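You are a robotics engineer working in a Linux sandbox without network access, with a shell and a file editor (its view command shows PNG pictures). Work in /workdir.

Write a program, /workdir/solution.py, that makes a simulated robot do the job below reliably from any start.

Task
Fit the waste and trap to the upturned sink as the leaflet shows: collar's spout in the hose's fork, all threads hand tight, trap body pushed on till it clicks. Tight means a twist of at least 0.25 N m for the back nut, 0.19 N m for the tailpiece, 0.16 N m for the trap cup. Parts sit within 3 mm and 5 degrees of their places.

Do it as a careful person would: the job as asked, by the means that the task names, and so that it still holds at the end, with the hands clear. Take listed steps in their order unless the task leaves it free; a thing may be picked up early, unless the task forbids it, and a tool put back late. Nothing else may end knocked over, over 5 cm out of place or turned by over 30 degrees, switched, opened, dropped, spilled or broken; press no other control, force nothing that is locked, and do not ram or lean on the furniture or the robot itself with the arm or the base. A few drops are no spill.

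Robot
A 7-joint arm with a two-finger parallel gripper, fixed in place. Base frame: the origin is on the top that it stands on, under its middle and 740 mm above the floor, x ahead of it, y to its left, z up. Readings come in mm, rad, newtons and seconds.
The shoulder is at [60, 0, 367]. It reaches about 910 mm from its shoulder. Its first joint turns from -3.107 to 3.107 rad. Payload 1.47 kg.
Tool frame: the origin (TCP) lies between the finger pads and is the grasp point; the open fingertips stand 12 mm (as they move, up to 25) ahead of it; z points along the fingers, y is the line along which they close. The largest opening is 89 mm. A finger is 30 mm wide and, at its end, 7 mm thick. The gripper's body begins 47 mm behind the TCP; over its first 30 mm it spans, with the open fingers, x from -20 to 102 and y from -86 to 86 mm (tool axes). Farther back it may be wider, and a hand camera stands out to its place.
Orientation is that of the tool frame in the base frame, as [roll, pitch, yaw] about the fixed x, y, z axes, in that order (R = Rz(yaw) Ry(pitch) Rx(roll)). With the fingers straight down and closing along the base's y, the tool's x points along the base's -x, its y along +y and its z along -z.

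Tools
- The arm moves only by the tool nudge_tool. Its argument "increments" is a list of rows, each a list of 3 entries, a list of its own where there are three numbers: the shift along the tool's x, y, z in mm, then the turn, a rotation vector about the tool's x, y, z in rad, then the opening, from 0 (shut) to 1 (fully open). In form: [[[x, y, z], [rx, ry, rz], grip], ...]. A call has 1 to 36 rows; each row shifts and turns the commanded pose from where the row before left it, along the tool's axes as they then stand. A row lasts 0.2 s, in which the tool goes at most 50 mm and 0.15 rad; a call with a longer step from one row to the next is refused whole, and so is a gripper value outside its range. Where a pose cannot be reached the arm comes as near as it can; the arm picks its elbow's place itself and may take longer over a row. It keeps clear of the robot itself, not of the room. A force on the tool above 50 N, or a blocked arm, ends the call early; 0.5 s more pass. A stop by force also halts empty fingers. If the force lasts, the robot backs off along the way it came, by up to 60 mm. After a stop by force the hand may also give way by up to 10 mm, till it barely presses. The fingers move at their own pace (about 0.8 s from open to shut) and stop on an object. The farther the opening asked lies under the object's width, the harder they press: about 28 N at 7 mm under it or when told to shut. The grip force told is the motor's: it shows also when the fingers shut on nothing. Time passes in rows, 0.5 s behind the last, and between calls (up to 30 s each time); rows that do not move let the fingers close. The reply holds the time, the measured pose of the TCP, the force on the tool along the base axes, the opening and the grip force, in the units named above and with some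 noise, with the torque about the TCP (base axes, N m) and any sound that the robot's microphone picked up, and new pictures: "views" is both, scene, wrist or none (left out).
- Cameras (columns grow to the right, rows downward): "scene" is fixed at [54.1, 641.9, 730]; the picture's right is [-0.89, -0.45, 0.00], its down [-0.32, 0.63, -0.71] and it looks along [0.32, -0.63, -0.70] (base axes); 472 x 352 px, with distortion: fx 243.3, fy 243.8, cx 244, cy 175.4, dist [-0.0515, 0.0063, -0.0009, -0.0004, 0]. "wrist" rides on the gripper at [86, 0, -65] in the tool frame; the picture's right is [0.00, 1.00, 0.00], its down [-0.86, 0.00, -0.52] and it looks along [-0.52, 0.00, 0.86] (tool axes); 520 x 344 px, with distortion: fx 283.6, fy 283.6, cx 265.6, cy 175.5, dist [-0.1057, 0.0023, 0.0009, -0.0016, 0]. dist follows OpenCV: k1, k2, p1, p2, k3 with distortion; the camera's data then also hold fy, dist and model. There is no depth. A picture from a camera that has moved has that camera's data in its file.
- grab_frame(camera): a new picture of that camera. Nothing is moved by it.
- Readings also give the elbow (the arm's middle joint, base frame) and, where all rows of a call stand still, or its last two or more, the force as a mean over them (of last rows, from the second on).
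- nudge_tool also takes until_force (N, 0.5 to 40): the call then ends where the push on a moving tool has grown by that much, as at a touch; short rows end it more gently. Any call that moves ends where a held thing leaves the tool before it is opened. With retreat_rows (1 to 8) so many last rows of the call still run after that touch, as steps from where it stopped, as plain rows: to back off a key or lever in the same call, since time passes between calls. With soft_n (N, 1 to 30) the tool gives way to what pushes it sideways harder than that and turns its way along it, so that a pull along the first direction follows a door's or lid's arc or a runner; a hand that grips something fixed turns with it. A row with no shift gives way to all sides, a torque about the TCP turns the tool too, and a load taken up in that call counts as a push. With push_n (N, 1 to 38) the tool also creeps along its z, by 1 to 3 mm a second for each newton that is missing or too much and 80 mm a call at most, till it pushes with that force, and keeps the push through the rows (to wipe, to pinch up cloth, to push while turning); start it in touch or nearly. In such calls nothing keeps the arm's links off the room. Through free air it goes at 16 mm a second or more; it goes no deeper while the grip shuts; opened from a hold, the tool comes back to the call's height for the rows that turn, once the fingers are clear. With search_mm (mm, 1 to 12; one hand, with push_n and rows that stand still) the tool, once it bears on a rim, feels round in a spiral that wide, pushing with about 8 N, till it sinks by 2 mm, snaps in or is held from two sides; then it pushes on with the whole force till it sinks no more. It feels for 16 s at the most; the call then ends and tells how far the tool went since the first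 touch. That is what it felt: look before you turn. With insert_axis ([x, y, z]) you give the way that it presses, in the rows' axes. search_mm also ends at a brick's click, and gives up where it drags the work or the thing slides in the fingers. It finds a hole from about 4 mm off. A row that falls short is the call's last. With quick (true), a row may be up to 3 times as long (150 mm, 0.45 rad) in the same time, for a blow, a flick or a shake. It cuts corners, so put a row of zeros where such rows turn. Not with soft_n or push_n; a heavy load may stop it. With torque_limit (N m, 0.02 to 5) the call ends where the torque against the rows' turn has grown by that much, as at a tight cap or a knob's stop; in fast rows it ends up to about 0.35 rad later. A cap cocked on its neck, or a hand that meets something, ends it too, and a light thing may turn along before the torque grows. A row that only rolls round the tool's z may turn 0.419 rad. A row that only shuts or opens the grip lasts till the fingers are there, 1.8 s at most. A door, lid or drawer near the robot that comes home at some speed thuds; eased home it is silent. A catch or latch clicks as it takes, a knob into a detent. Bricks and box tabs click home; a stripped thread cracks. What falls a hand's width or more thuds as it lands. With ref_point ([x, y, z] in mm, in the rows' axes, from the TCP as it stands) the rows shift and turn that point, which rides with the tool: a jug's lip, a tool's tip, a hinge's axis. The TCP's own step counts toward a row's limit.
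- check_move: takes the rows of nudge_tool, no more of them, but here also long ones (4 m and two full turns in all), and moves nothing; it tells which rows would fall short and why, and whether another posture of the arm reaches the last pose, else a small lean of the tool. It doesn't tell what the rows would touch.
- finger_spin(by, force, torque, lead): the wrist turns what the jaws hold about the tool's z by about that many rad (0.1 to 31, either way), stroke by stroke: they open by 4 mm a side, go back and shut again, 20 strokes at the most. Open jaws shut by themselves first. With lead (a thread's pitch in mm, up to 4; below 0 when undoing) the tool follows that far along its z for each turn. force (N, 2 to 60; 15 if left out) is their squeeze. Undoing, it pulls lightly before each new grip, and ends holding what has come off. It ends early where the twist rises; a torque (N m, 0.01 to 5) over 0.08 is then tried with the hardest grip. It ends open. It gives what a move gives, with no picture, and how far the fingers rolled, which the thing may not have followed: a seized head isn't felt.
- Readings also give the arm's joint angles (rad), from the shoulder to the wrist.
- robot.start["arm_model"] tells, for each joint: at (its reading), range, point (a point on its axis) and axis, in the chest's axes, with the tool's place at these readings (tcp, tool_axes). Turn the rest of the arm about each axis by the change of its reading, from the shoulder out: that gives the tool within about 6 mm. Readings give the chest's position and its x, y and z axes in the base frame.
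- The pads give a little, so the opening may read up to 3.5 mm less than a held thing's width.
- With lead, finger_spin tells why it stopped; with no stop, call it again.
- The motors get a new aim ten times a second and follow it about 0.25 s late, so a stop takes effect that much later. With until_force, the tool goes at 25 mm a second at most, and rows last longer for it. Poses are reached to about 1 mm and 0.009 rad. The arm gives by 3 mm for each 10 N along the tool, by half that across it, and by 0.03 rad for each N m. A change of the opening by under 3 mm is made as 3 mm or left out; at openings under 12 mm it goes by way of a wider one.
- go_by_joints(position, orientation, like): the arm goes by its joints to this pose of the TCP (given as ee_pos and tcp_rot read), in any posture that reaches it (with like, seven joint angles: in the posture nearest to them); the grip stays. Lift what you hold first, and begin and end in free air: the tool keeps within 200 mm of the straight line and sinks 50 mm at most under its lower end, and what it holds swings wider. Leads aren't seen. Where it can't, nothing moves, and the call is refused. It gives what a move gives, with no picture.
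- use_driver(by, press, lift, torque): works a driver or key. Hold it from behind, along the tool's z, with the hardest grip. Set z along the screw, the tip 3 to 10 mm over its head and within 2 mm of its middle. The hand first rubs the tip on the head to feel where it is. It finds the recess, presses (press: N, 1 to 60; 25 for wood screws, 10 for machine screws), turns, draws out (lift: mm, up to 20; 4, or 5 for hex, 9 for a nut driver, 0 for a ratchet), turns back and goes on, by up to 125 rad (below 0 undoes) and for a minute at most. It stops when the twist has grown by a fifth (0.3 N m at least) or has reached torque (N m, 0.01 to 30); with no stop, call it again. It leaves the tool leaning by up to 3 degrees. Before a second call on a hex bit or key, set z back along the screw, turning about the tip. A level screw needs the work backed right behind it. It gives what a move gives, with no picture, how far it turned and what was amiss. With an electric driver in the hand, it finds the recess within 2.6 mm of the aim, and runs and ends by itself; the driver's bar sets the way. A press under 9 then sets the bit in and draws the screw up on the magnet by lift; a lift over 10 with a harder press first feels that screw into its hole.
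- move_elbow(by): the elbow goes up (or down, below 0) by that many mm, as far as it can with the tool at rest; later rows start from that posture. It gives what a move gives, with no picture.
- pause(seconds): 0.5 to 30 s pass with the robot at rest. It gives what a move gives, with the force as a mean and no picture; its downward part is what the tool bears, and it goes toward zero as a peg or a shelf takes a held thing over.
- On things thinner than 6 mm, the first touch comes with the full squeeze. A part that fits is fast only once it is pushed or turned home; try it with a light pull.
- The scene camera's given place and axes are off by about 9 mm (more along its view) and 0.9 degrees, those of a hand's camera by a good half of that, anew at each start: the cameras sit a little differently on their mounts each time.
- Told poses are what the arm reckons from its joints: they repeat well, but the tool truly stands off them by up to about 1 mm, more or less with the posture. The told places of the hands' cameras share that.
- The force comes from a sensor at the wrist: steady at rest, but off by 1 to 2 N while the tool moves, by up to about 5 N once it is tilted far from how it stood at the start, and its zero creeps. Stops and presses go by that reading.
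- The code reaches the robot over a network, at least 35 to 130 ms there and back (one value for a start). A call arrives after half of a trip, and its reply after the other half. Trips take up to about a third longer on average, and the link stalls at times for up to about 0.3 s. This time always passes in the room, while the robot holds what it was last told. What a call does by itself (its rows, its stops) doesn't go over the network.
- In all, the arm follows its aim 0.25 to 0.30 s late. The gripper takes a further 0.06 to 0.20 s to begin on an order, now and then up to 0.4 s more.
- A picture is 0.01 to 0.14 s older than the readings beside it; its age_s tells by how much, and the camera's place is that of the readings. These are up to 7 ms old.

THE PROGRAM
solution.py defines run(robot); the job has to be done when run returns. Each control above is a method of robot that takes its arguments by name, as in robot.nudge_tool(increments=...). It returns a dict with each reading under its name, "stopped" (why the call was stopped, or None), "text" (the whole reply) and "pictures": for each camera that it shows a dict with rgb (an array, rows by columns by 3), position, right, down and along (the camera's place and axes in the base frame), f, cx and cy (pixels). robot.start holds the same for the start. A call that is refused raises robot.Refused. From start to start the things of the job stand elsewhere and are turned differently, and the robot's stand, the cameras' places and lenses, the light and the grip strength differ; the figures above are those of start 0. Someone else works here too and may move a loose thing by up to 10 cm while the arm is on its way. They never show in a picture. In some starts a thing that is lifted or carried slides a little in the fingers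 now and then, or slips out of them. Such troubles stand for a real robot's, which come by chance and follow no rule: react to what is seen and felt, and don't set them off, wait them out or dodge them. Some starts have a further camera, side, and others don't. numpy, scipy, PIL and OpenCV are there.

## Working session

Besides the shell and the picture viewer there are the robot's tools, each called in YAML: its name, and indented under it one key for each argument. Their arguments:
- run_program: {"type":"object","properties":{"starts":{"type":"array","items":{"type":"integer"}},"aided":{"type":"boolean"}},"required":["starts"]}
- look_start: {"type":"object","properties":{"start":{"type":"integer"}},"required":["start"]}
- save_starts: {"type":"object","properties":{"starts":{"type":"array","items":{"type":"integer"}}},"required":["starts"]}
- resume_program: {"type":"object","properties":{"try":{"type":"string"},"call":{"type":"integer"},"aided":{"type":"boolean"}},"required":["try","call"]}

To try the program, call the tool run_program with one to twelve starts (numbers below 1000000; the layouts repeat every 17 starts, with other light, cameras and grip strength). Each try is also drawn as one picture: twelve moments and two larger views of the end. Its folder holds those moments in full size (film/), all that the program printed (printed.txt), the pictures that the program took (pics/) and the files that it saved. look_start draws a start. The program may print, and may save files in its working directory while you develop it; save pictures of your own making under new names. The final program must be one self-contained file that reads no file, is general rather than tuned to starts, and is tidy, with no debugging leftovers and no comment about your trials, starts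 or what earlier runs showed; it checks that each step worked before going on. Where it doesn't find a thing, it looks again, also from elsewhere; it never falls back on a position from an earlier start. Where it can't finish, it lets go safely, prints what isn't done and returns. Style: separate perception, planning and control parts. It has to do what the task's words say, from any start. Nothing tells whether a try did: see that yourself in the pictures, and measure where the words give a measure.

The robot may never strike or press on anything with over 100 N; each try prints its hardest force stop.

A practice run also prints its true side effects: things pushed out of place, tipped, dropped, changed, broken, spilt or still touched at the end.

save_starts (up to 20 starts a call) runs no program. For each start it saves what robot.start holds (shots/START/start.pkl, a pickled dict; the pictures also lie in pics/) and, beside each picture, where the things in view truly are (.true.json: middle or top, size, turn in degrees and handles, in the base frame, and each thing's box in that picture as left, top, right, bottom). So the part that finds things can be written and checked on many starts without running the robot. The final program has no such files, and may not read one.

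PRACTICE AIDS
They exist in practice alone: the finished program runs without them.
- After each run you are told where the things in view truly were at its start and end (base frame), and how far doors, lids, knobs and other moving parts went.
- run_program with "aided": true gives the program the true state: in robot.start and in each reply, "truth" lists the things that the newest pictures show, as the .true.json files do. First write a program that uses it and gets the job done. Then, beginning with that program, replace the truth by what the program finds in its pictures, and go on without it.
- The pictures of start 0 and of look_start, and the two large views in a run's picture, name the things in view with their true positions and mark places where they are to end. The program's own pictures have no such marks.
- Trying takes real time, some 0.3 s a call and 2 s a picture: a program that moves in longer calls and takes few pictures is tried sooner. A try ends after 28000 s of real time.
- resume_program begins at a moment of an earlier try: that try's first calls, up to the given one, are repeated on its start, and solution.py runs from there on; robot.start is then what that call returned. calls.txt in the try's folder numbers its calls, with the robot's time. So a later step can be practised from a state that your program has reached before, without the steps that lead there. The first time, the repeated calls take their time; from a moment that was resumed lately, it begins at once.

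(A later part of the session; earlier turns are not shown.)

```bash
cd /workdir && cat runs/026_start1/log.txt | cut -c1-230
```

```text
    4 cal [344.33, 261.76] 89.68 [ 0.5  3.1 -4.4] [-0.05, -0.0, -0.01] [1.0]
   16 cal [339.95, 259.85] 90.04 [ 2.3  1.2 -6.9] [0.15, -0.46, -0.36] [1.0, 1.0, 1.0, 1.0]
   29 cal [339.67, 259.77] 90.19 [ 2.2  1.2 -5.7] [0.2, -0.42, -0.47] [1.0, 1.0, 1.0, 1.0, 1.0, 1.0, 0.96, 1.0]
   49   0:search tailpiece 0.27 err [0.3 0.  2.2] tilt 0.6/0 true [389.0, -215.0, 33.0] moved [-0.4  0.8 -3.1] [-2.9  1.1 -0. ]
   49   1:search overflow collar 0.25 err [0.3 0.5 1.1] tilt 1.2/0 yaw -117.5/-116.0 true [500.0, -169.0, 29.0] (3 guesses, 0.5s)
   49   2:search back nut 0.32 err [ 0.6 -1.1  0.8] tilt 0.4/0 true [263.0, -51.0, 25.0] moved [ 0.   0.1 -2.7] [-0.7  1.8 -0. ]
   49   3:search fibre washer 0.35 err [0.1 0.5 0.3] tilt 1.9/0 true [451.0, -43.0, 28.0] moved [ 0.1  0.5 -0.3] [-2.9  1.  -0. ]
   49   4:search waste seal 0.25 err [ 0.2 -0.4 -0.2] tilt 9.1/10 true [344.0, -81.0, 27.0] (2 guesses, 0.3s)
   64   5:examine waste seal 0.36 err [-0.5  0.4 -0.2] tilt 9.1/10 true [344.0, -81.0, 27.0] moved [-0.7  0.8  0.1] [0.  0.3 0.2]
   64 PICK #34 waste seal final True w 11.5 lean 0 tilt 9 cost 0.8 [-0.3 -0.1 -0.   2.8  0.4  0.4 -0.6] 0.3s
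   68   6:recheck waste seal 0.33 err [-0.5  0.3 -0.1] tilt 9.5/10 true [344.0, -81.0, 27.0] moved [ 0.1 -0.2  0.1] [0.4 0.  0. ]
   73    #40 nudge_tool {'until_force': 6} [343.9 -61.5  52.1] F [-0.2, -0.1, 0.3] T [0.0, -0.03, -0.01] w 26.9 
   76    #42 nudge_tool {'until_force': 20} [343.5 -61.4  77.1] F [-0.3, -0.2, 0.5] T [0.01, -0.05, -0.01] w 11.5 
   79   7:in_hand waste seal 0.13 err [-0.1 -0.7  0.3] tilt 8.3/9 true [344.0, -80.0, 117.0] moved [ 0.6  0.2 -1.6] [-0.9 -0.  -0. ]
   79   8:in_hand waste seal 0.13 err [-0.2 -0.7  0.1] tilt 8.3/9 true [344.0, -80.0, 117.0] (27 guesses, 1.3s)
   85   9:in_hand waste seal 0.13 err [-0.2 -0.   0.8] tilt 0.7/1 true [340.0, 260.0, 223.0] moved [ 0.4 -0.1 -0.4] [ 0.2  0.8 -0. ]
   85   10:in_hand waste seal 0.13 err [-0.2 -0.1  0.7] tilt 0.6/1 true [340.0, 260.0, 223.0] (27 guesses, 0.7s)
   90    #51 nudge_tool {'until_force': 4} [322.7 275.7 222.1] F [-0.7, -0.4, 0.7] T [0.03, -0.05, -0.01] w 11.5 stopped in row 7: TOUCH
   93    #53 nudge_tool {'until_force': 15} [322.6 275.7 251.9] F [-0.1, -0.2, -0.1] T [0.02, -0.01, -0.01] w 26.9 
  102   11:inspect waste seal 0.29 err [-0.4 -0.6  0.8] tilt 0.6/0 true [341.0, 260.0, 142.0] moved [ 0.9 -0.3  0.8] [-0.6  0.1 -0. ]
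  102 >>> waste seal: fitted
  112   12:examine overflow collar 0.29 err [-0.4  0.6  0. ] tilt 0.6/0 yaw -116.5/-116.0 true [500.0, -169.0, 29.0] moved [-0.7  0.2 -1.1] [0.8 1.5 1. ]
  112 PICK #63 overflow collar final True w 57 lean 0 tilt 1 cost 0.0 [-0.3  0.4  0.   2.2  0.   0.5  2.2] 0.6s
  118   13:recheck overflow collar 0.12 err [-0.3  0.5  0.2] tilt 0.4/0 yaw -116.1/-116.0 true [500.0, -169.0, 29.0] moved [ 0.1 -0.1  0.1] [-0.3 -0.8  0.4]
  123    #69 nudge_tool {'until_force': 6} [ 505.9 -156.7   43.6] F [-0.3, -0.2, 0.0] T [0.02, -0.04, -0.01] w 67.9 
  127    #71 nudge_tool {'until_force': 20} [ 506.  -156.8   68.9] F [-0.3, -0.2, -0.3] T [0.03, -0.05, -0.01] w 58.1 
  129   14:in_hand overflow collar 0.03 err [-0.1  0.4  0.5] tilt 0.9/0 yaw -115.9/-116.0 true [500.0, -169.0, 119.0] moved [ 0.5  0.1 -0.3] [ 0.3 -0.  -0.2]
  129   15:in_hand overflow collar 0.04 err [-0.1  0.4  0.4] tilt 0.9/0 yaw -115.8/-116.0 true [500.0, -169.0, 119.0] (27 guesses, 1.3s)
  137   16:in_hand overflow collar 0.08 err [ 0.2 -0.5  0.2] tilt 0.3/1 yaw 88.7/89.0 true [340.0, 274.0, 230.0] moved [ 0.5  0.2 -0.1] [-0.1 -0.1  1.2]
  137   17:in_hand overflow collar 0.08 err [ 0.2 -0.5  0.2] tilt 0.3/1 yaw 88.7/89.0 true [340.0, 274.0, 230.0] (27 guesses, 1.4s)
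  147    #80 nudge_tool {'until_force': 4} [339.1 259.5 171.9] F [-0.2, -0.2, 0.2] T [-0.02, -0.06, -0.03] w 58.1 stopped in row 32: TOUCH
  150    #82 nudge_tool {'until_force': 15} [339.2 259.3 202.1] F [-0.5, -0.1, 0.0] T [0.01, -0.07, -0.01] w 67.9 
  160   18:inspect overflow collar 0.09 err [-0.3 -0.7 -0.2] tilt 0.3/0 yaw 90.7/91.0 true [340.0, 274.0, 157.0] moved [ 0.   0.2 -0.2] [-0.3 -0.1  0.5]
  160 >>> overflow collar: fitted
  167   19:examine fibre washer 0.38 err [0.1 0.6 0.3] tilt 0.8/0 true [451.0, -43.0, 28.0] moved [-0.   0.1  0. ] [1.2 0.1 0. ]
  167 PICK #91 fibre washer final True w 57 lean 0 tilt 1 cost 0.0 [-0.1  0.2 -0.   2.5 -0.   0.4  0.1] 0.8s
  171   20:recheck fibre washer 0.28 err [-0.3  0.8  0. ] tilt 1.1/0 true [451.0, -43.0, 28.0] moved [-0.4  0.2 -0.3] [-0.3  0.4 -0. ]
  176    #97 nudge_tool {'until_force': 6} [451.2 -42.   45.1] F [-0.2, 0.2, 0.1] T [-0.05, -0.03, 0.0] w 67.9 
  179    #99 nudge_tool {'until_force': 20} [450.8 -41.7  70.5] F [-0.5, -0.4, 0.1] T [0.06, -0.06, -0.02] w 56.7 
  182   21:in_hand fibre washer 0.21 err [-0.3 -0.3  0.3] tilt 1.3/0 true [451.0, -42.0, 118.0] moved [ 0.3 -0.  -1. ] [ 0.9 -0.7  0.2]
  186   22:in_hand fibre washer 0.24 err [-0.5 -1.2  0.4] tilt 0.5/1 true [340.0, 261.0, 221.0] moved [ 0.1 -0.1  0.1] [0.5 0.1 0.1]
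  193    #108 nudge_tool {'until_force': 4} [339.4 260.6 187.3] F [-0.2, -0.5, 0.1] T [0.04, -0.03, 0.0] w 56.7 stopped in row 21: TOUCH
  196    #110 nudge_tool {'until_force': 15} [338.4 260.9 217.3] F [-0.6, -0.3, -0.2] T [0.03, -0.09, -0.01] w 67.5 
  206   23:inspect fibre washer 0.21 err [ 0.1  0.1 -0. ] tilt 1.0/0 true [340.0, 261.0, 170.0] moved [ 0.4  1.3 -0. ] [-0.9  0.5  0. ]
  206 >>> fibre washer: fitted
  214   24:examine back nut 0.25 err [ 0.5 -0.   0.8] tilt 0.5/0 true [263.0, -51.0, 25.0] moved [-0.1  1.   0. ] [-0.3  0.5 -0.1]
  214 PICK #119 back nut final False w 56.5 lean 15 tilt 15 cost 5.5 [-0.2 -0.1  0.   2.9 -0.   0.7  0. ] 0.9s
  218   25:recheck back nut 0.19 err [ 0.4 -0.2  0.7] tilt 0.5/0 true [263.0, -51.0, 25.0] moved [-0.1 -0.2 -0.1] [-0.1 -0.1  0. ]
  222    #125 nudge_tool {'until_force': 6} [269.5 -52.5  46.3] F [-0.7, -0.2, 0.0] T [0.03, -0.11, -0.01] w 67.5 
  226    #127 nudge_tool {'until_force': 20} [268.6 -52.5  71.1] F [-0.3, -0.1, -0.3] T [0.01, -0.03, -0.01] w 56.3 
  228   26:in_hand back nut 0.09 err [ 0.9 -0.6  1.3] tilt 1.0/0 true [262.0, -51.0, 115.0] moved [-0.7  0.2  0.6] [ 0.3 -1.  -1.6]
  228   27:in_hand back nut 0.10 err [ 0.8 -0.6  1.2] tilt 1.1/0 true [262.0, -51.0, 115.0] (27 guesses, 1.1s)
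  236   28:in_hand back nut 0.13 err [1.3 0.2 1.5] tilt 0.5/1 true [339.0, 152.0, 179.0] moved [ 0.7  0.1 -0.6] [-0.   0.5  0.2]
  236   29:in_hand back nut 0.13 err [0.9 0.  1.3] tilt 0.3/1 true [339.0, 152.0, 179.0] (27 guesses, 1.4s)
  243    #136 nudge_tool {'until_force': 4} [345.4 154.8 160.4] F [-1.0, 0.0, 0.0] T [0.0, -0.12, 0.0] w 56.3 stopped in row 16: TOUCH
  246    #138 nudge_tool {'until_force': 15} [351.7 158.5 190.2] F [-0.7, -0.1, -0.1] T [0.0, -0.1, 0.0] w 67.2 
  253   30:examine back nut 0.21 err [-0.3 -0.8  0.6] tilt 0.6/0 true [340.0, 152.0, 139.0] moved [-0.9 -0.5 -0.6] [-0.7 -0.2  0. ]
  253 PICK #143 back nut final True w 56.5 lean 0 tilt 1 cost 0.5 [ 0.5 -0.4  0.   2.7 -0.   0.8 -1.1] 0.6s
  259   31:recheck back nut 0.19 err [-0.5 -1.  -0.4] tilt 0.8/0 true [340.0, 152.0, 139.0] moved [-0.2 -0.2 -0.9] [-0.1  0.4 -0. ]
  263    #148 nudge_tool {'until_force': 6} [339.9 151.  156.9] F [-0.9, -0.4, -0.2] T [0.06, -0.13, -0.01] w 67.2 
  267    #150 nudge_tool {'until_force': 20} [339.6 151.1 182.4] F [-0.5, -0.4, -0.5] T [0.05, -0.07, -0.02] w 56.0 
  269   32:in_hand back nut 0.14 err [-0.5 -0.4  0.3] tilt 1.0/0 true [340.0, 151.0, 229.0] moved [-0.   0.2  0.5] [-0.1 -0.3 -0. ]
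  269   33:in_hand back nut 0.14 err [-0.5 -0.5  0.2] tilt 1.1/0 true [340.0, 151.0, 229.0] (27 guesses, 1.1s)
  274   34:in_hand back nut 0.08 err [ 0.9 -0.5  0.4] tilt 0.1/1 true [339.0, 260.0, 226.0] moved [-0.  -0.1 -0.2] [-0.1  0.2 -0. ]
  274   35:in_hand back nut 0.08 err [ 0.9 -0.5  0.4] tilt 0.0/1 true [339.0, 260.0, 226.0] (27 guesses, 1.3s)
  280    #157 nudge_tool {'until_force': 4} [339.9 260.  209.1] F [-0.4, -0.2, 0.2] T [0.04, -0.09, -0.01] w 55.6 stopped in row 13: TOUCH
  288    #158 nudge_tool {'push_n': 4, 'torque_limit': 0.3} [339.8 260.  206.6] F [-1.0, -1.0, 3.2] T [-0.03, -0.22, -0.03] w 55.6 
  339    #162 finger_spin {'by': 12, 'force': 15, 'torque': 0.12, 'lead': 3.0} [340.  259.9 200.5] F [-0.6, -0.6, -0.2] T [0.07, -0.09, -0.01] w 69.6 fingers rolled: 12.008|strokes: 5
  384    #163 finger_spin {'by': 12, 'force': 15, 'torque': 0.12, 'lead': 3.0} [339.8 259.9 197.1] F [-0.4, -0.3, -0.4] T [0.05, -0.06, 0.0] w 69.6 fingers rolled: 7.906|strokes: 5|stopped: the twist at the wrist rose to the torqu
  389    twist -0.002 j7 -1.00 F [-0.4, -0.1, 0.0]
  394    twist 0.195 j7 -0.86 F [1.9, 3.9, 0.0]
  397    twist 0.253 j7 -0.81 F [1.0, 2.4, 0.1]
  401    twist 0.458 j7 -0.76 F [0.5, -0.3, 0.1]
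  404    #183 nudge_tool {'until_force': 15} [340.1 261.  227. ] F [-0.6, -0.2, -0.4] T [0.03, -0.09, -0.01] w 67.5 
  412   36:inspect back nut 0.12 err [-0.7 -0.5  0.4] tilt 0.6/0 true [340.0, 260.0, 179.0] moved [-0.4 -0.3  0.4] [ 0.6  0.1 -0. ]
  412 >>> back nut: fitted
  421   37:examine tailpiece 0.26 err [-0.3  0.6  0. ] tilt 0.1/0 true [389.0, -215.0, 33.0] moved [-0.6  0.6 -2.1] [ 0.6 -0.2 -0. ]
  421 PICK #193 tailpiece final True w 39 lean 0 tilt 0 cost 0.0 [-0.6  0.1 -0.   2.5 -0.   0.5  0.1] 1.1s
  427   38:recheck tailpiece 0.15 err [-0.5  0.4 -0. ] tilt 0.2/0 true [389.0, -215.0, 33.0] moved [-0.2 -0.3 -0.1] [-0.2  0.1  0. ]
  432    #199 nudge_tool {'until_force': 6} [ 388.7 -214.5   60.4] F [-0.7, -0.5, -0.3] T [0.08, -0.12, -0.01] w 49.7 
  436    #201 nudge_tool {'until_force': 20} [ 388.8 -214.7   86. ] F [-0.5, -0.3, -0.5] T [0.04, -0.09, -0.01] w 39.2 
  438   39:in_hand tailpiece 0.02 err [-0.9 -0.3  0.9] tilt 0.7/0 true [390.0, -214.0, 123.0] moved [ 0.8  0.  -0.3] [-0.4  0.   0. ]
  438   40:in_hand tailpiece 0.02 err [-1.  -0.2  0.9] tilt 0.7/0 true [390.0, -214.0, 123.0] (27 guesses, 1.8s)
  446   41:in_hand tailpiece 0.01 err [ 0.  -0.1  0.1] tilt 0.5/0 true [340.0, 260.0, 252.0] moved [-0.1 -0.1  0.2] [ 0.5  0.3 -0.1]
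  446   42:in_hand tailpiece 0.03 err [ 4.6  0.7 -2.4] tilt 2.2/0 true [340.0, 260.0, 252.0] (27 guesses, 1.9s)
  452    #210 nudge_tool {'until_force': 4} [336.4 259.6 258.4] F [-0.7, -0.2, 0.0] T [0.04, -0.14, -0.01] w 39.2 stopped in row 7: TOUCH
  460    #211 nudge_tool {'push_n': 4, 'torque_limit': 0.3} [339.6 259.3 254.7] F [1.4, 4.9, 2.4] T [0.31, 0.19, 0.03] w 38.5 
  512    #215 finger_spin {'by': 12, 'force': 15, 'torque': 0.12, 'lead': 3.0} [339.9 259.6 245.5] F [-0.9, -0.8, -0.4] T [0.11, -0.15, -0.01] w 58.1 fingers rolled: 12.008|strokes: 5
  548    #216 finger_spin {'by': 12, 'force': 15, 'torque': 0.12, 'lead': 3.0} [339.2 259.9 243.9] F [-0.5, -0.4, -0.4] T [0.06, -0.1, -0.01] w 58.1 fingers rolled: 4.259|strokes: 4|stopped: the twist at the wrist rose to the torq
  553    twist -0.012 j7 -0.97 F [-1.0, -0.8, -0.7]
  558    twist 0.287 j7 -0.84 F [-1.0, -0.7, -0.5]
  561    twist 0.283 j7 -0.79 F [-0.6, -0.5, -0.3]
  564    twist 0.263 j7 -0.74 F [-1.0, -0.6, -0.1]
  568    twist 0.451 j7 -0.69 F [0.6, 2.6, 0.0]
  571    twist 0.312 j7 -0.65 F [0.6, 2.1, -0.2]
  574    twist 0.245 j7 -0.60 F [-0.1, -0.3, 0.0]
  577    twist 0.235 j7 -0.55 F [0.7, 1.9, -0.5]
  581    twist 0.311 j7 -0.50 F [-0.3, 1.6, -0.5]
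  584    twist 0.582 j7 -0.46 F [0.2, 2.3, -0.1]
  587    #260 nudge_tool {'until_force': 15} [339.7 260.1 273.8] F [-0.7, -0.1, -0.4] T [0.01, -0.13, -0.01] w 50.0 
  596   43:inspect tailpiece 0.10 err [-0.3 -0.3 -0.4] tilt 0.1/0 true [340.0, 260.0, 221.0] moved [ 0.  -0.1 -0.4] [-0.1  0.1  0. ]
  596 >>> tailpiece: fitted
  607   44:search trap body 0.25 err [-0.7 -0.7 -0.5] tilt 0.5/0 yaw 90.3/90.0 true [365.0, 595.0, 60.0] (8 guesses, 2.3s)
  607   45:search trap cup 0.30 err [-1.3 -1.4 -2.4] tilt 0.7/0 true [257.0, 633.0, 44.0] (3 guesses, 0.6s)
  607   46:search dip tube 0.20 err [-0.  -0.9 -0.7] tilt 0.3/0 true [468.0, 564.0, 54.0] (2 guesses, 0.3s)
  621   47:examine trap body 0.24 err [-0.4 -0.3 -0.5] tilt 0.6/0 yaw 90.3/90.0 true [365.0, 595.0, 60.0] moved [0.3 0.3 0. ] [ 0.1  0.2 -0. ]
  621 PICK #277 trap body final True w 57 lean 0 tilt 1 cost 0.0 [1.1 0.8 0.  1.4 0.  0.9 0. ] 1.2s
  628   48:recheck trap body 0.27 err [-0.7 -0.5 -0.6] tilt 1.0/0 yaw 90.6/90.0 true [365.0, 595.0, 60.0] moved [-0.3 -0.2 -0.1] [-0.3  0.3  0.2]
  633    #283 nudge_tool {'until_force': 6} [364.6 560.   74.6] F [-0.8, -0.5, -0.2] T [0.06, -0.14, 0.0] w 67.9 
  636    #285 nudge_tool {'until_force': 20} [364.5 559.3 100.2] F [-0.8, -0.3, -1.4] T [0.01, -0.13, -0.01] w 58.1 
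  639   49:in_hand trap body -0.06 err [-0.4 -0.4 -0.9] tilt 0.6/0 yaw 89.9/90.0 true [365.0, 595.0, 150.0] moved [ 0.3  0.5 -0.5] [-0.2  0.4  0.7]
  639   50:in_hand trap body -0.06 err [-0.4 -0.4 -0.9] tilt 0.6/0 yaw 89.9/90.0 true [365.0, 595.0, 150.0] (27 guesses, 2.4s)
  639 >>> trap body: it does not show between the fingers
  644    #288 nudge_tool {'until_force': 15} [365.1 558.4 204.4] F [-0.9, -0.3, -1.4] T [0.0, -0.14, -0.01] w 58.1 
  649    #290 nudge_tool {'until_force': 4} [365.  560.7  74.6] F [-0.9, -0.9, 0.2] T [0.05, -0.14, -0.01] w 58.1 stopped in row 12: TOUCH
  653    #292 nudge_tool {'until_force': 15} [364.3 559.7 103.2] F [-0.8, -0.2, -0.6] T [0.02, -0.14, 0.0] w 69.3 
  660   51:examine trap body 0.24 err [-0.6 -0.  -0.5] tilt 0.6/0 yaw 90.2/90.0 true [365.0, 595.0, 60.0] moved [0.1 0.5 0.1] [ 0.2 -0.4 -0.3]
  660 PICK #297 trap body final True w 57 lean 0 tilt 1 cost 0.0 [ 1.1  0.8  0.   1.4  0.   0.9 -1. ] 0.8s
  667   52:recheck trap body 0.19 err [-0.  -0.1 -0.6] tilt 0.5/0 yaw 90.0/90.0 true [365.0, 595.0, 60.0] moved [ 0.6 -0.1 -0.1] [-0.3 -0.8 -0.3]
  672    #303 nudge_tool {'until_force': 6} [364.  559.3  75.1] F [-0.9, -0.4, -0.4] T [0.05, -0.14, 0.0] w 69.3 
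  676    #305 nudge_tool {'until_force': 20} [364.2 560.  101.1] F [-0.7, -0.4, -1.5] T [0.02, -0.13, 0.0] w 58.1 
  678   53:in_hand trap body 0.04 err [0.1 0.6 0.1] tilt 0.7/0 yaw 89.4/89.0 true [365.0, 595.0, 150.0] moved [ 0.6  0.4 -0.1] [-0.9  0.4  0.3]
  678   54:in_hand trap body 0.04 err [0.1 0.6 0.1] tilt 0.7/0 yaw 89.4/89.0 true [365.0, 595.0, 150.0] (27 guesses, 1.6s)
  685   55:in_hand trap body 0.11 err [-0.2  0.6  0.1] tilt 0.2/1 yaw 90.1/90.0 true [340.0, 294.0, 317.0] moved [-0.1 -0.1 -0. ] [ 0.2 -0.1 -0. ]
  685   56:in_hand trap body 0.11 err [-0.2  0.6  0.1] tilt 0.2/1 yaw 90.1/90.0 true [340.0, 294.0, 317.0] (27 guesses, 1.5s)
  691    #313 nudge_tool {'until_force': 4} [339.7 259.8 301.7] F [-0.9, -0.5, -1.1] T [0.03, -0.15, 0.0] w 58.1 
  695    #314 nudge_tool {'until_force': 36} [340.1 260.1 287.6] F [-9.6, -7.7, 22.8] T [-0.19, 0.16, 0.02] w 58.1 heard: snap
  699    #316 nudge_tool {'until_force': 15} [340.3 259.6 307.2] F [-0.8, -0.4, -0.1] T [0.04, -0.14, 0.0] w 68.2 
  707   57:inspect trap body 0.12 err [-0.4 -0.3 -0.7] tilt 0.4/0 yaw 90.4/90.0 true [340.0, 295.0, 276.0] moved [-0.1  0.1 -0.5] [-0.   0.4  0.3]
  707 >>> trap body: fitted
  715   58:examine dip tube 0.26 err [-0.7 -0.7 -1.4] tilt 0.3/0 true [468.0, 564.0, 54.0] moved [-0.6  0.2 -0.7] [ 0.4  0.4 -0. ]
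  715 PICK #327 dip tube final True w 25 lean 0 tilt 0 cost 0.0 [0.9 1.  0.  1.  0.  1.2 1.1] 1.4s
  720   59:recheck dip tube 0.23 err [-0.8 -0.5 -1.3] tilt 0.4/0 true [468.0, 564.0, 54.0] moved [-0.1  0.2  0.1] [ 0.1 -0.  -0. ]
  724    #333 nudge_tool {'until_force': 6} [467.9 563.7  94.9] F [-0.7, -0.7, 0.0] T [0.09, -0.12, 0.0] w 35.3 
  727    #335 nudge_tool {'until_force': 20} [467.5 563.3 119.5] F [-0.6, -0.3, -0.4] T [0.04, -0.1, 0.0] w 25.2 
  730   60:in_hand dip tube 0.14 err [-1.2 -0.2 -0.7] tilt 0.3/0 true [468.0, 564.0, 144.0] moved [-0.3  0.2 -0.4] [-0.4 -0.1 -0. ]
  730   61:in_hand dip tube 0.14 err [-1.2 -0.2 -0.7] tilt 0.2/0 true [468.0, 564.0, 144.0] (27 guesses, 0.8s)
  737   62:in_hand dip tube 0.17 err [-0.5  0.2  0.1] tilt 0.2/1 true [341.0, 260.0, 376.0] moved [ 0.7 -0.1 -0.8] [-0.1 -0.4 -0. ]
  746    #345 nudge_tool {'until_force': 4} [339.4 259.7 334.6] F [-0.9, -1.1, 0.5] T [0.05, -0.11, 0.0] w 25.2 stopped in row 36: TOUCH
  749    #347 nudge_tool {'until_force': 15} [339.5 260.  364.9] F [-1.1, -0.4, 0.0] T [0.06, -0.17, -0.01] w 36.4 
  759   63:inspect dip tube 0.07 err [ 0.3  0.3 -0.8] tilt 1.4/0 true [340.0, 261.0, 294.0] moved [ 0.1  1.5 -0.8] [ 0.7 -1.1 -0. ]
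  759 >>> dip tube: fitted
  769   64:examine trap cup 0.29 err [-0.4 -1.1 -3. ] tilt 1.2/0 true [257.0, 633.0, 44.0] moved [ 0.9  0.3 -0.6] [-0.5 -1.7 -0. ]
  769 PICK #358 trap cup final True w 57.5 lean 0 tilt 1 cost 0.0 [ 1.3  0.9 -0.   1.3 -0.   1.  -1.3] 1.0s
  774   65:recheck trap cup 0.10 err [-0.2 -1.  -2.3] tilt 2.6/0 true [257.0, 633.0, 44.0] moved [0.3 0.1 0.8] [-0.2 -1.4  0. ]
  779    #364 nudge_tool {'until_force': 6} [256.2 632.3  57.4] F [-0.9, -0.6, 0.0] T [0.08, -0.15, 0.0] w 68.2 
  782    #366 nudge_tool {'until_force': 20} [256.1 631.6  82.9] F [-1.0, -0.5, -0.5] T [0.06, -0.16, 0.0] w 58.1 
  785   66:in_hand trap cup -0.06 err [-0.4 -0.1 -1. ] tilt 3.0/0 true [256.0, 632.0, 134.0] moved [ 1.1  0.  -1.7] [ 0.6 -0.3  0.1]
  785   67:in_hand trap cup -0.06 err [-0.4 -0.1 -1. ] tilt 3.0/0 true [256.0, 632.0, 134.0] (27 guesses, 1.1s)
  785 >>> trap cup: it does not show between the fingers
  789    #369 nudge_tool {'until_force': 15} [255.7 631.5 187.6] F [-1.1, -0.6, -0.3] T [0.08, -0.17, 0.0] w 58.1 
  794    #371 nudge_tool {'until_force': 4} [255.8 633.   57.1] F [-0.8, -0.2, 0.5] T [0.0, -0.11, 0.0] w 58.1 stopped in row 12: TOUCH
  798    #373 nudge_tool {'until_force': 15} [254.3 632.7  86.2] F [-0.3, -0.3, 0.0] T [0.05, -0.05, 0.0] w 69.3 
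  804   68:examine trap cup 0.28 err [-0.2  0.  -2.8] tilt 0.4/0 true [256.0, 632.0, 44.0] moved [-1.1 -0.  -0.5] [ 1.1  2.2 -0.1]
  804 PICK #378 trap cup final True w 57.5 lean 0 tilt 0 cost 0.0 [ 1.3  0.9 -0.   1.3 -0.   1.   0.8] 1.1s
  813   69:recheck trap cup 0.26 err [-0.3  0.2 -1.7] tilt 1.6/0 true [256.0, 632.0, 44.0] moved [-0.1  0.2  1. ] [-0.7  1.8  0. ]
  818    #385 nudge_tool {'until_force': 6} [256.2 632.9  58.6] F [-0.7, -0.5, 0.3] T [0.07, -0.12, 0.0] w 69.3 
  821    #387 nudge_tool {'until_force': 20} [256.4 633.5  84.1] F [-1.2, -0.4, -0.7] T [0.05, -0.18, 0.0] w 58.4 
  824   70:in_hand trap cup 0.10 err [ 0.9  0.3 -0.3] tilt 3.0/0 true [255.0, 633.0, 134.0] moved [-0.1  0.1 -0.8] [-0.4 -1.5 -0.3]
  824   71:in_hand trap cup 0.10 err [ 0.9  0.3 -0.2] tilt 3.0/0 true [255.0, 633.0, 134.0] (27 guesses, 1.0s)
  833   72:in_hand trap cup -0.02 err [-0.8 -0.1  0.3] tilt 0.5/3 true [341.0, 260.0, 363.0] moved [ 0.1  0.1 -0.4] [ 0.2 -0.5  0.2]
  833   73:in_hand trap cup -0.02 err [-0.8 -0.1  0.3] tilt 0.5/3 true [341.0, 260.0, 363.0] (27 guesses, 0.6s)
  833 >>> trap cup: it does not show between the fingers
  836    #394 nudge_tool {'until_force': 15} [340.4 259.7 418.3] F [-0.8, -0.3, -0.4] T [0.04, -0.13, 0.0] w 58.4 
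  847    #398 nudge_tool {'until_force': 4} [256.  633.6  58.7] F [-1.2, 0.0, 0.2] T [0.01, -0.16, 0.0] w 58.4 stopped in row 12: TOUCH
  851    #400 nudge_tool {'until_force': 15} [256.7 633.5  87.9] F [-1.2, 0.0, -0.2] T [0.01, -0.2, 0.0] w 69.3 
  858   74:examine trap cup 0.30 err [-0.4 -0.4 -2.8] tilt 0.4/0 true [255.0, 633.0, 44.0] moved [-1.   0.4 -1. ] [ 0.1 -1.7 -0.2]
  858 PICK #405 trap cup final True w 57.5 lean 0 tilt 0 cost 0.0 [ 1.3  0.9 -0.   1.3 -0.   1.  -0.3] 0.6s
  862   75:recheck trap cup 0.18 err [-0.7  0.1 -2.1] tilt 1.5/0 true [255.0, 633.0, 44.0] moved [-0.3  0.5  0.7] [-1.1  0.5 -0. ]
  867    #411 nudge_tool {'until_force': 6} [254.8 633.9  58.1] F [-0.7, -0.4, -0.2] T [0.05, -0.11, 0.0] w 69.3 
  870    #413 nudge_tool {'until_force': 20} [255.4 633.7  84.5] F [-0.5, -0.8, -0.5] T [0.11, -0.09, -0.01] w 58.1 
  872   76:in_hand trap cup -0.00 err [0.4 1.2 0.2] tilt 3.5/0 true [255.0, 633.0, 133.0] moved [ 0.2  0.3 -0.4] [-0.3 -2.  -0.2]
  872   77:in_hand trap cup 0.01 err [0.4 1.2 0.2] tilt 3.5/0 true [255.0, 633.0, 133.0] (27 guesses, 0.6s)
  880   78:in_hand trap cup 0.01 err [-1.   0.6  0.1] tilt 0.4/3 true [341.0, 259.0, 363.0] moved [ 0.1  0.1 -0.3] [0.3 0.  0.3]
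  880   79:in_hand trap cup 0.01 err [-1.   0.6  0.1] tilt 0.4/3 true [341.0, 259.0, 363.0] (27 guesses, 0.6s)
  886    #422 nudge_tool {'until_force': 4} [341.  260.  343.6] F [-1.0, -0.5, 0.8] T [0.03, -0.11, -0.01] w 58.1 stopped in row 14: TOUCH
  893    #423 nudge_tool {'push_n': 4, 'torque_limit': 0.3} [340.1 259.8 341.3] F [-8.3, -6.8, 5.1] T [0.11, -0.24, 0.04] w 58.1 
  945    #427 finger_spin {'by': 12, 'force': 15, 'torque': 0.12, 'lead': 3.0} [339.7 260.2 337.7] F [-0.9, -0.3, 0.0] T [0.04, -0.14, 0.0] w 72.1 fingers rolled: 12.008|strokes: 5
  970    #428 finger_spin {'by': 12, 'force': 15, 'torque': 0.12, 'lead': 3.0} [339.9 260.3 335.5] F [-0.8, -0.3, 0.3] T [0.05, -0.13, 0.0] w 72.1 fingers rolled: 3.334|strokes: 3|stopped: the twist at the wrist rose to the torque
  976    twist -0.000 j7 -0.89 F [-0.8, -0.2, -0.3]
  981    twist 0.216 j7 -0.75 F [-0.6, -0.6, 0.2]
  984    twist 0.287 j7 -0.70 F [-0.7, -0.7, -0.2]
  987    #444 nudge_tool {'until_force': 15} [340.  260.5 365.9] F [-0.4, -0.1, -0.1] T [0.01, -0.07, 0.0] w 68.2 
  996   80:inspect trap cup 0.02 err [-0.8 -0.2 -0.3] tilt 1.9/0 true [340.0, 260.0, 317.0] moved [-0.9 -0.   0.2] [-1.8 -0.4 -0. ]
  996 >>> trap cup: fitted
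  996 >>> The waste and trap are fitted.
```

View /workdir/runs/026_start1/film.png

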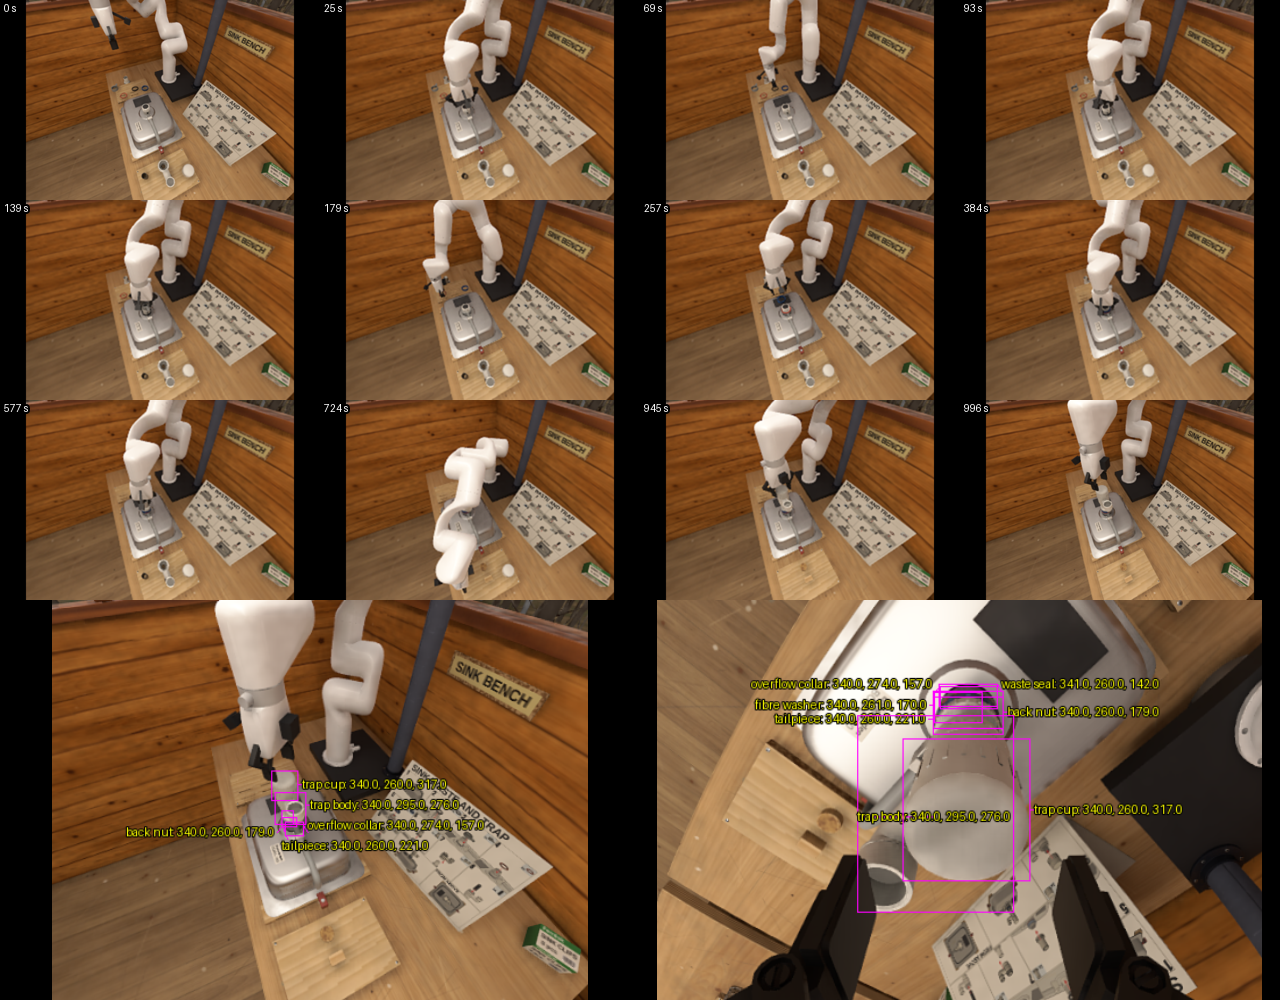

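```bash
cd /workdir && ls && wc -l src/*.py && cat src/a_geometry.py src/b_shapes.py src/c_parts.py
```

```text
dev
pics
runs
shots
solution.py
src
start0
up.py
v
   72 src/a_geometry.py
  143 src/b_shapes.py
   69 src/c_parts.py
  186 src/d_camera.py
  248 src/e_find.py
  158 src/f_kinematics.py
  196 src/g_grasps.py
  128 src/h_control.py
  153 src/i_scout.py
  183 src/j_fitter.py
 1536 total
"""Fits the waste fittings and the bottle trap to an upturned sink.

Lengths are in mm, angles in rad, poses are 4 x 4 matrices in the base frame.
The file has five parts: geometry, perception, planning, control, and the job.
"""
from collections import namedtuple
from functools import lru_cache
from itertools import product

import cv2
import numpy as np
from scipy import ndimage
from scipy.optimize import least_squares
from scipy.spatial.transform import Rotation

# ======================================================================================
# Geometry: poses, and the shapes of the parts, the bench and the hand
# ======================================================================================

X, Y, Z = np.eye(3)


def unit(v):
    v = np.asarray(v, float)
    return v / (np.linalg.norm(v, axis=-1, keepdims=True) + 1e-12)


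def make_pose(rotation=np.eye(3), position=(0, 0, 0)):
    pose = np.eye(4)
    pose[:3, :3], pose[:3, 3] = rotation, position
    return pose


def shift(offset):
    return make_pose(position=offset)


def turn(rotvec):
    return make_pose(cv2.Rodrigues(np.asarray(rotvec, float))[0])


def inverse(pose):
    return np.linalg.inv(pose)


def apply(pose, points):
    """Points under one pose, or (with a leading axis added) under each of a stack of poses."""
    moved = np.asarray(points, float) @ np.swapaxes(pose[..., :3, :3], -1, -2)
    return moved + (pose[:3, 3] if pose.ndim == 2 else pose[:, None, :3, 3])


def rotvec_of(pose):
    return Rotation.from_matrix(pose[..., :3, :3]).as_rotvec()


def angle_between(a, b):
    return np.arccos(np.clip(np.sum(unit(a) * unit(b), axis=-1), -1, 1))


def swing(a, b):
    """The least rotation that takes direction a to direction b."""
    axis = np.cross(a, b)
    if np.linalg.norm(axis) < 1e-9:
        axis = np.cross(a, X if abs(a[0]) < 0.9 else Y)
    return turn(unit(axis) * angle_between(a, b))


def circle(count):
    angles = np.linspace(0, 2 * np.pi, count, endpoint=False)
    return np.c_[np.cos(angles), np.sin(angles), np.zeros(count)]


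class Box:
    """A box with upright edges rounded by the given radius."""

    def __init__(self, xs, ys, zs, rounding=0.0):
        low, high = np.array([xs, ys, zs], float).T
        self.centre, self.half, self.rounding = (low + high) / 2, (high - low) / 2, rounding
        self.radius = np.linalg.norm(self.half)

    def distance(self, points):
        d = np.abs(points - self.centre) - self.half
        flat = corner_distance(d[..., 0] + self.rounding, d[..., 1] + self.rounding)
        return corner_distance(flat - self.rounding, d[..., 2])

    def hull(self):
        ring = circle(16) @ turn(Z * np.pi / 16)[:3, :3]
        ring = np.sign(ring) * (self.half - self.rounding) + self.rounding * ring
        return self.centre + np.vstack([ring - Z * self.half, ring + Z * self.half])


class Tube:
    """A hollow (or, with inner = 0, solid) cylinder from low to high along its axis."""

    def __init__(self, inner, outer, low, high, origin=(0, 0, 0), axis=Z, rims=True):
        self.inner, self.outer, self.low, self.high, self.rims = inner, outer, low, high, rims
        self.origin, self.axis = np.array(origin, float), unit(axis)
        self.frame = shift(origin) @ swing(Z, self.axis)
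        self.centre = self.origin + self.axis * (low + high) / 2
        self.radius = np.hypot(outer, (high - low) / 2)

    def distance(self, points):
        offset = points - self.origin
        height = offset @ self.axis
        radius = np.sqrt(np.maximum(np.sum(offset * offset, axis=-1) - height ** 2, 0))
        wall = np.maximum(radius - self.outer, self.inner - radius if self.inner else -np.inf)
        return corner_distance(wall, np.maximum(self.low - height, height - self.high))

    def rim(self, radius, height, count=16):
        return apply(self.frame, circle(count) * radius + Z * height)

    def hull(self):
        return np.vstack([self.rim(self.outer, self.low), self.rim(self.outer, self.high)])

    def crossed(self, eye, directions, lengths, margin):
        """Which rays from the eye run through the wall, taken thinner by the margin, within their lengths."""
        start = eye - self.origin
        rise, height = directions @ self.axis, start @ self.axis
        rise = np.where(np.abs(rise) < 1e-9, 1e-9, rise)
        margin_at_ends = margin if self.rims else 0
        first, second = (self.low + margin_at_ends - height) / rise, (self.high - margin_at_ends - height) / rise
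        across = 1 - rise ** 2 + 1e-12
        nearest = (rise * height - directions @ start) / across
        miss2 = start @ start - height ** 2 - nearest ** 2 * across
        half_out = np.sqrt(np.maximum((self.outer - margin) ** 2 - miss2, 0) / across)
        half_in = np.sqrt(np.maximum((self.inner + margin) ** 2 - miss2, 0) / across) * (self.inner > 0)
        enter = np.maximum(np.minimum(first, second), nearest - half_out)
        leave = np.minimum(np.minimum(np.maximum(first, second), nearest + half_out), lengths)
        return (leave > enter) & ((enter < nearest - half_in) | (leave > nearest + half_in))


def corner_distance(a, b):
    """Signed distance to a right-angled corner from the signed distances to its two faces."""
    return np.hypot(np.maximum(a, 0), np.maximum(b, 0)) + np.minimum(np.maximum(a, b), 0)


Solid = namedtuple('Solid', 'pose shapes')


def distance_to(solids, points, horizon=60.0):
    """Signed distance from each point to the nearest solid, cut off at the horizon."""
    flat = points.reshape(-1, 3)
    nearest = np.full(len(flat), horizon)
    for pose, shapes in solids:
        local = apply(inverse(pose), flat)
        low, high = local.min(axis=0) - horizon, local.max(axis=0) + horizon
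        for shape in shapes:
            if np.all((shape.centre + shape.radius > low) & (shape.centre - shape.radius < high)):
                nearest = np.minimum(nearest, shape.distance(local))
    return nearest.reshape(points.shape[:-1])


# The bench, in the sink's frame: the origin on the table under the waste, x toward the hose.
SINK_TOP = 133.0
WASTE_TOP = 197.3
WASTE_BORE = 16.85
PAD = Box((-135.15, -64.85), (-55.15, 55.15), (130, SINK_TOP))
WASTE = Tube(0, 21.5, 130, 198)
STEEL = [Box((-168, 168), (-138, 138), (0, SINK_TOP), 40), Box((-198, 198), (-167, 167), (17, 20), 35),
         Tube(0, 46, 130, 138), WASTE, Box((44, 82), (-15, 15), (130, 168)),
         Box((80, 175), (-10, 10), (130, 168)), Box((160, 195), (-10, 10), (70, 150))]
CLAMPS = [shape for side in (-1, 1) for shape in (Box(sorted((side * 190, side * 231)), (-11, 11), (0, 28)),
                                                  Tube(0, 6, 28, 35, (side * 212, 0, 0)))]
TABLE = Box((-700, 780), (-222, 620), (-40, 0))
BOARDS = [Box((-445, -255), (-170, 120), (-10, 18)), Box((255, 445), (-170, 120), (-10, 18))]
WOODWORK = [TABLE, *BOARDS, Box((-205, -165), (-175, 175), (0, 18)), Box((165, 205), (-175, 175), (0, 18)),
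            *(Box((x - 4, x + 4), (y - 30, y + 30), (10, 26)) for x in (-319, -281) for y in (-25, -115)),
            Tube(0, 18.5, 10, 34, (300, -25, 0)), Box((351, 371), (-45, -5), (10, 40))]
SIGHT_BLOCKERS = [Box((-150, 150), (-120, 120), (0, SINK_TOP), 40), WASTE, *STEEL[4:], *CLAMPS]
UNSEEN = Box((-520, 520), (-220, 160), (0, 85))
RESTING_SPOTS = [(-385, -110, 18), (-385, -25, 18), (-385, 65, 18), (390, -110, 18), (390, 65, 18), (-108, 0, SINK_TOP)]
LEAFLET = Box((0, 470), (270, 510), (0, 345))
WALLS = [Box((-800, 800), (620, 700), (0, 1500)), Box((-800, -710), (-800, 700), (0, 1500))]
ROBOT_STAND = [Box((-130, 142), (-133, 212), (0, 100)), Tube(0, 66, 100, 400, (60, 0, 0)),
               Tube(0, 33, 100, 1500, (-100, 172, 0))]


# The hand, in the tool's frame.
FULLY_OPEN = 89.0
CAMERA = make_pose(np.c_[Y, unit([-0.857, 0, -0.516]), unit([-0.516, 0, 0.857])], (86, 0, -65))


def fingertip(opening):
    """How far the fingertips stand ahead of the TCP: they swing forward as they close."""
    return np.sqrt(55 ** 2 - (35.465 - (FULLY_OPEN - opening) / 2) ** 2) - 30.04


def finger_shapes(opening):
    half, tip = opening / 2, fingertip(opening)
    return [Box((-x, x), sorted((side * (half + near), side * (half + far))), (tip + back, tip + front))
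            for side in (-1, 1)
            for x, near, far, back, front in ((15, 0, 7, -18, 0), (15, 0, 12, -38, -18),
                                              (17, 2, 22, -52, -38), (17, 4, 36, -70, -52))]


def finger_balls(opening):
    """Balls (x, y, z, radius) that cover both fingers."""
    half, tip = opening / 2, fingertip(opening)
    rows = [(3.5, -3.5, 3.5, 5), (3.5, -10, 3.5, 5), (4.5, -17, 4.5, 4), (6, -26, 6, 3), (7, -35, 7, 3),
            (12, -45, 10, 2), (22, -58, 13, 2), (26, -70, 14, 2)]
    return np.array([(x, side * (half + out), tip + back, radius)
                     for side in (-1, 1) for out, back, radius, count in rows
                     for x in np.linspace(-1, 1, count) * max(15 - radius, 4)])


PALM_BALLS = np.array([(0, y, -68, 21) for y in (-36, -18, 0, 18, 36)]
                      + [(0, y, z, r) for y in (-26, 0, 26) for z, r in ((-98, 28), (-130, 36))]
                      + [(0, 0, -170, 50), (-44, 0, -84, 19), (-44, 0, -106, 19),
                         (90, 0, -72, 22), (98, 0, -86, 25), (68, 0, -104, 12), (48, 0, -116, 12)], float)


def hand_balls(opening):
    return np.vstack([finger_balls(opening), PALM_BALLS])


class Part:
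    """A loose part. Its frame has the origin at the foot of its main axis, and z up as it is fitted."""

    def __init__(self, name, colour, tubes, seat, round_=True):
        self.name, self.colour, self.tubes, self.seat, self.round = name, colour, tubes, seat, round_
        self.hull = np.vstack([tube.hull() for tube in tubes])
        self.centre = (self.hull.min(axis=0) + self.hull.max(axis=0)) / 2
        self.height = self.hull[:, 2].max()
        self.inside = self.shell(-3, -0.8, 80)
        rims = [(tube, radius, height, side * tube.axis, sign)
                for tube in tubes if tube.rims
                for radius, sign in ((tube.outer, 1), (tube.inner, -1)) if radius
                for height, side in ((tube.low, -1), (tube.high, 1))]
        points, tangents, outward = [], [], []
        for tube, radius, height, face, sign in rims:
            count = int(radius * 1.5)
            radial = circle(count) @ tube.frame[:3, :3].T
            points.append(tube.rim(radius, height, count))
            tangents.append(np.cross(tube.axis, radial))
            outward.append(sign * radial + face)
        self.rims = [np.vstack(rows) for rows in (points, tangents, outward)]

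    def shell(self, low, high, count):
        """Evenly spread points whose distance from the surface lies between low and high."""
        points = np.random.default_rng(0).uniform(self.hull.min(axis=0) - 8, self.hull.max(axis=0) + 8, (6000, 3))
        distance = distance_to([Solid(np.eye(4), self.tubes)], points)
        return spread(points[(distance > low) & (distance < high)], count)

    def solid(self, pose):
        return Solid(pose, self.tubes)

    def middle(self, pose):
        return apply(pose, self.centre)


def spread(points, count):
    """So many of the points, each as far as can be from those before it."""
    chosen, gaps = [], np.full(len(points), np.inf)
    for _ in range(count):
        chosen.append(points[gaps.argmax()])
        gaps = np.minimum(gaps, np.linalg.norm(points - chosen[-1], axis=1))
    return np.array(chosen)


OUTLET = 78.3
BEND = [Tube(0, 17.6, -9.5, 9.5, (OUTLET - 18 + 18 * np.sin(a), 0, 57 - 18 * np.cos(a)), (np.cos(a), 0, np.sin(a)), False)
        for a in np.radians([15, 45, 75])]

SEAL = Part('waste seal', 'black', [Tube(22.5, 29, 1, 7)], seat=138)
COLLAR = Part('overflow collar', 'pale', [Tube(22.8, 28.9, 0.4, 21.6), Tube(0, 7.8, 27, 55.6, (0, 0, 11), X)], 146, False)
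WASHER = Part('fibre washer', 'red', [Tube(22.7, 29, 0.4, 3.6)], seat=168)
NUT = Part('back nut', 'blue', [Tube(22.8, 28.6, 0.5, 13.5)], seat=172)
TAILPIECE = Part('tailpiece', 'pale',
                 [Tube(22, 27.7, 0.4, 15), Tube(16.8, 23, 11, 15.4, rims=False), Tube(16.8, 20, 15.4, 65.6)], seat=188)
BODY = Part('trap body', 'pale',
            [Tube(21.5, 26, 0, 21.5), Tube(14, 24, 20, 30, rims=False), Tube(23, 29, 20.6, 58), Tube(21.5, 24.8, 29, 69.8),
             Tube(0, 17.6, 25, OUTLET - 18, (0, 0, 39), X, False), *BEND, Tube(16.2, 20.5, 58.6, 83.6, (OUTLET, 0, 0))],
            234, False)
DIP_TUBE = Part('dip tube', 'dark', [Tube(10.3, 12.8, 0.3, 71.7)], seat=258)
CUP = Part('trap cup', 'pale', [Tube(25.5, 29.3, 0, 46), Tube(0, 26, 44, 48, rims=False)], seat=292.5)
PARTS = [SEAL, COLLAR, WASHER, NUT, TAILPIECE, BODY, DIP_TUBE, CUP]

# For each threaded part: how far it travels along its thread, and the twist to which it is tightened (N m).
# The tailpiece is made tighter than the cup, which twists against it.
Thread = namedtuple('Thread', 'travel twist')
THREADS = {NUT: Thread(12, 0.45), TAILPIECE: Thread(9, 0.5), CUP: Thread(9, 0.27)}
PITCH = 3.0
```

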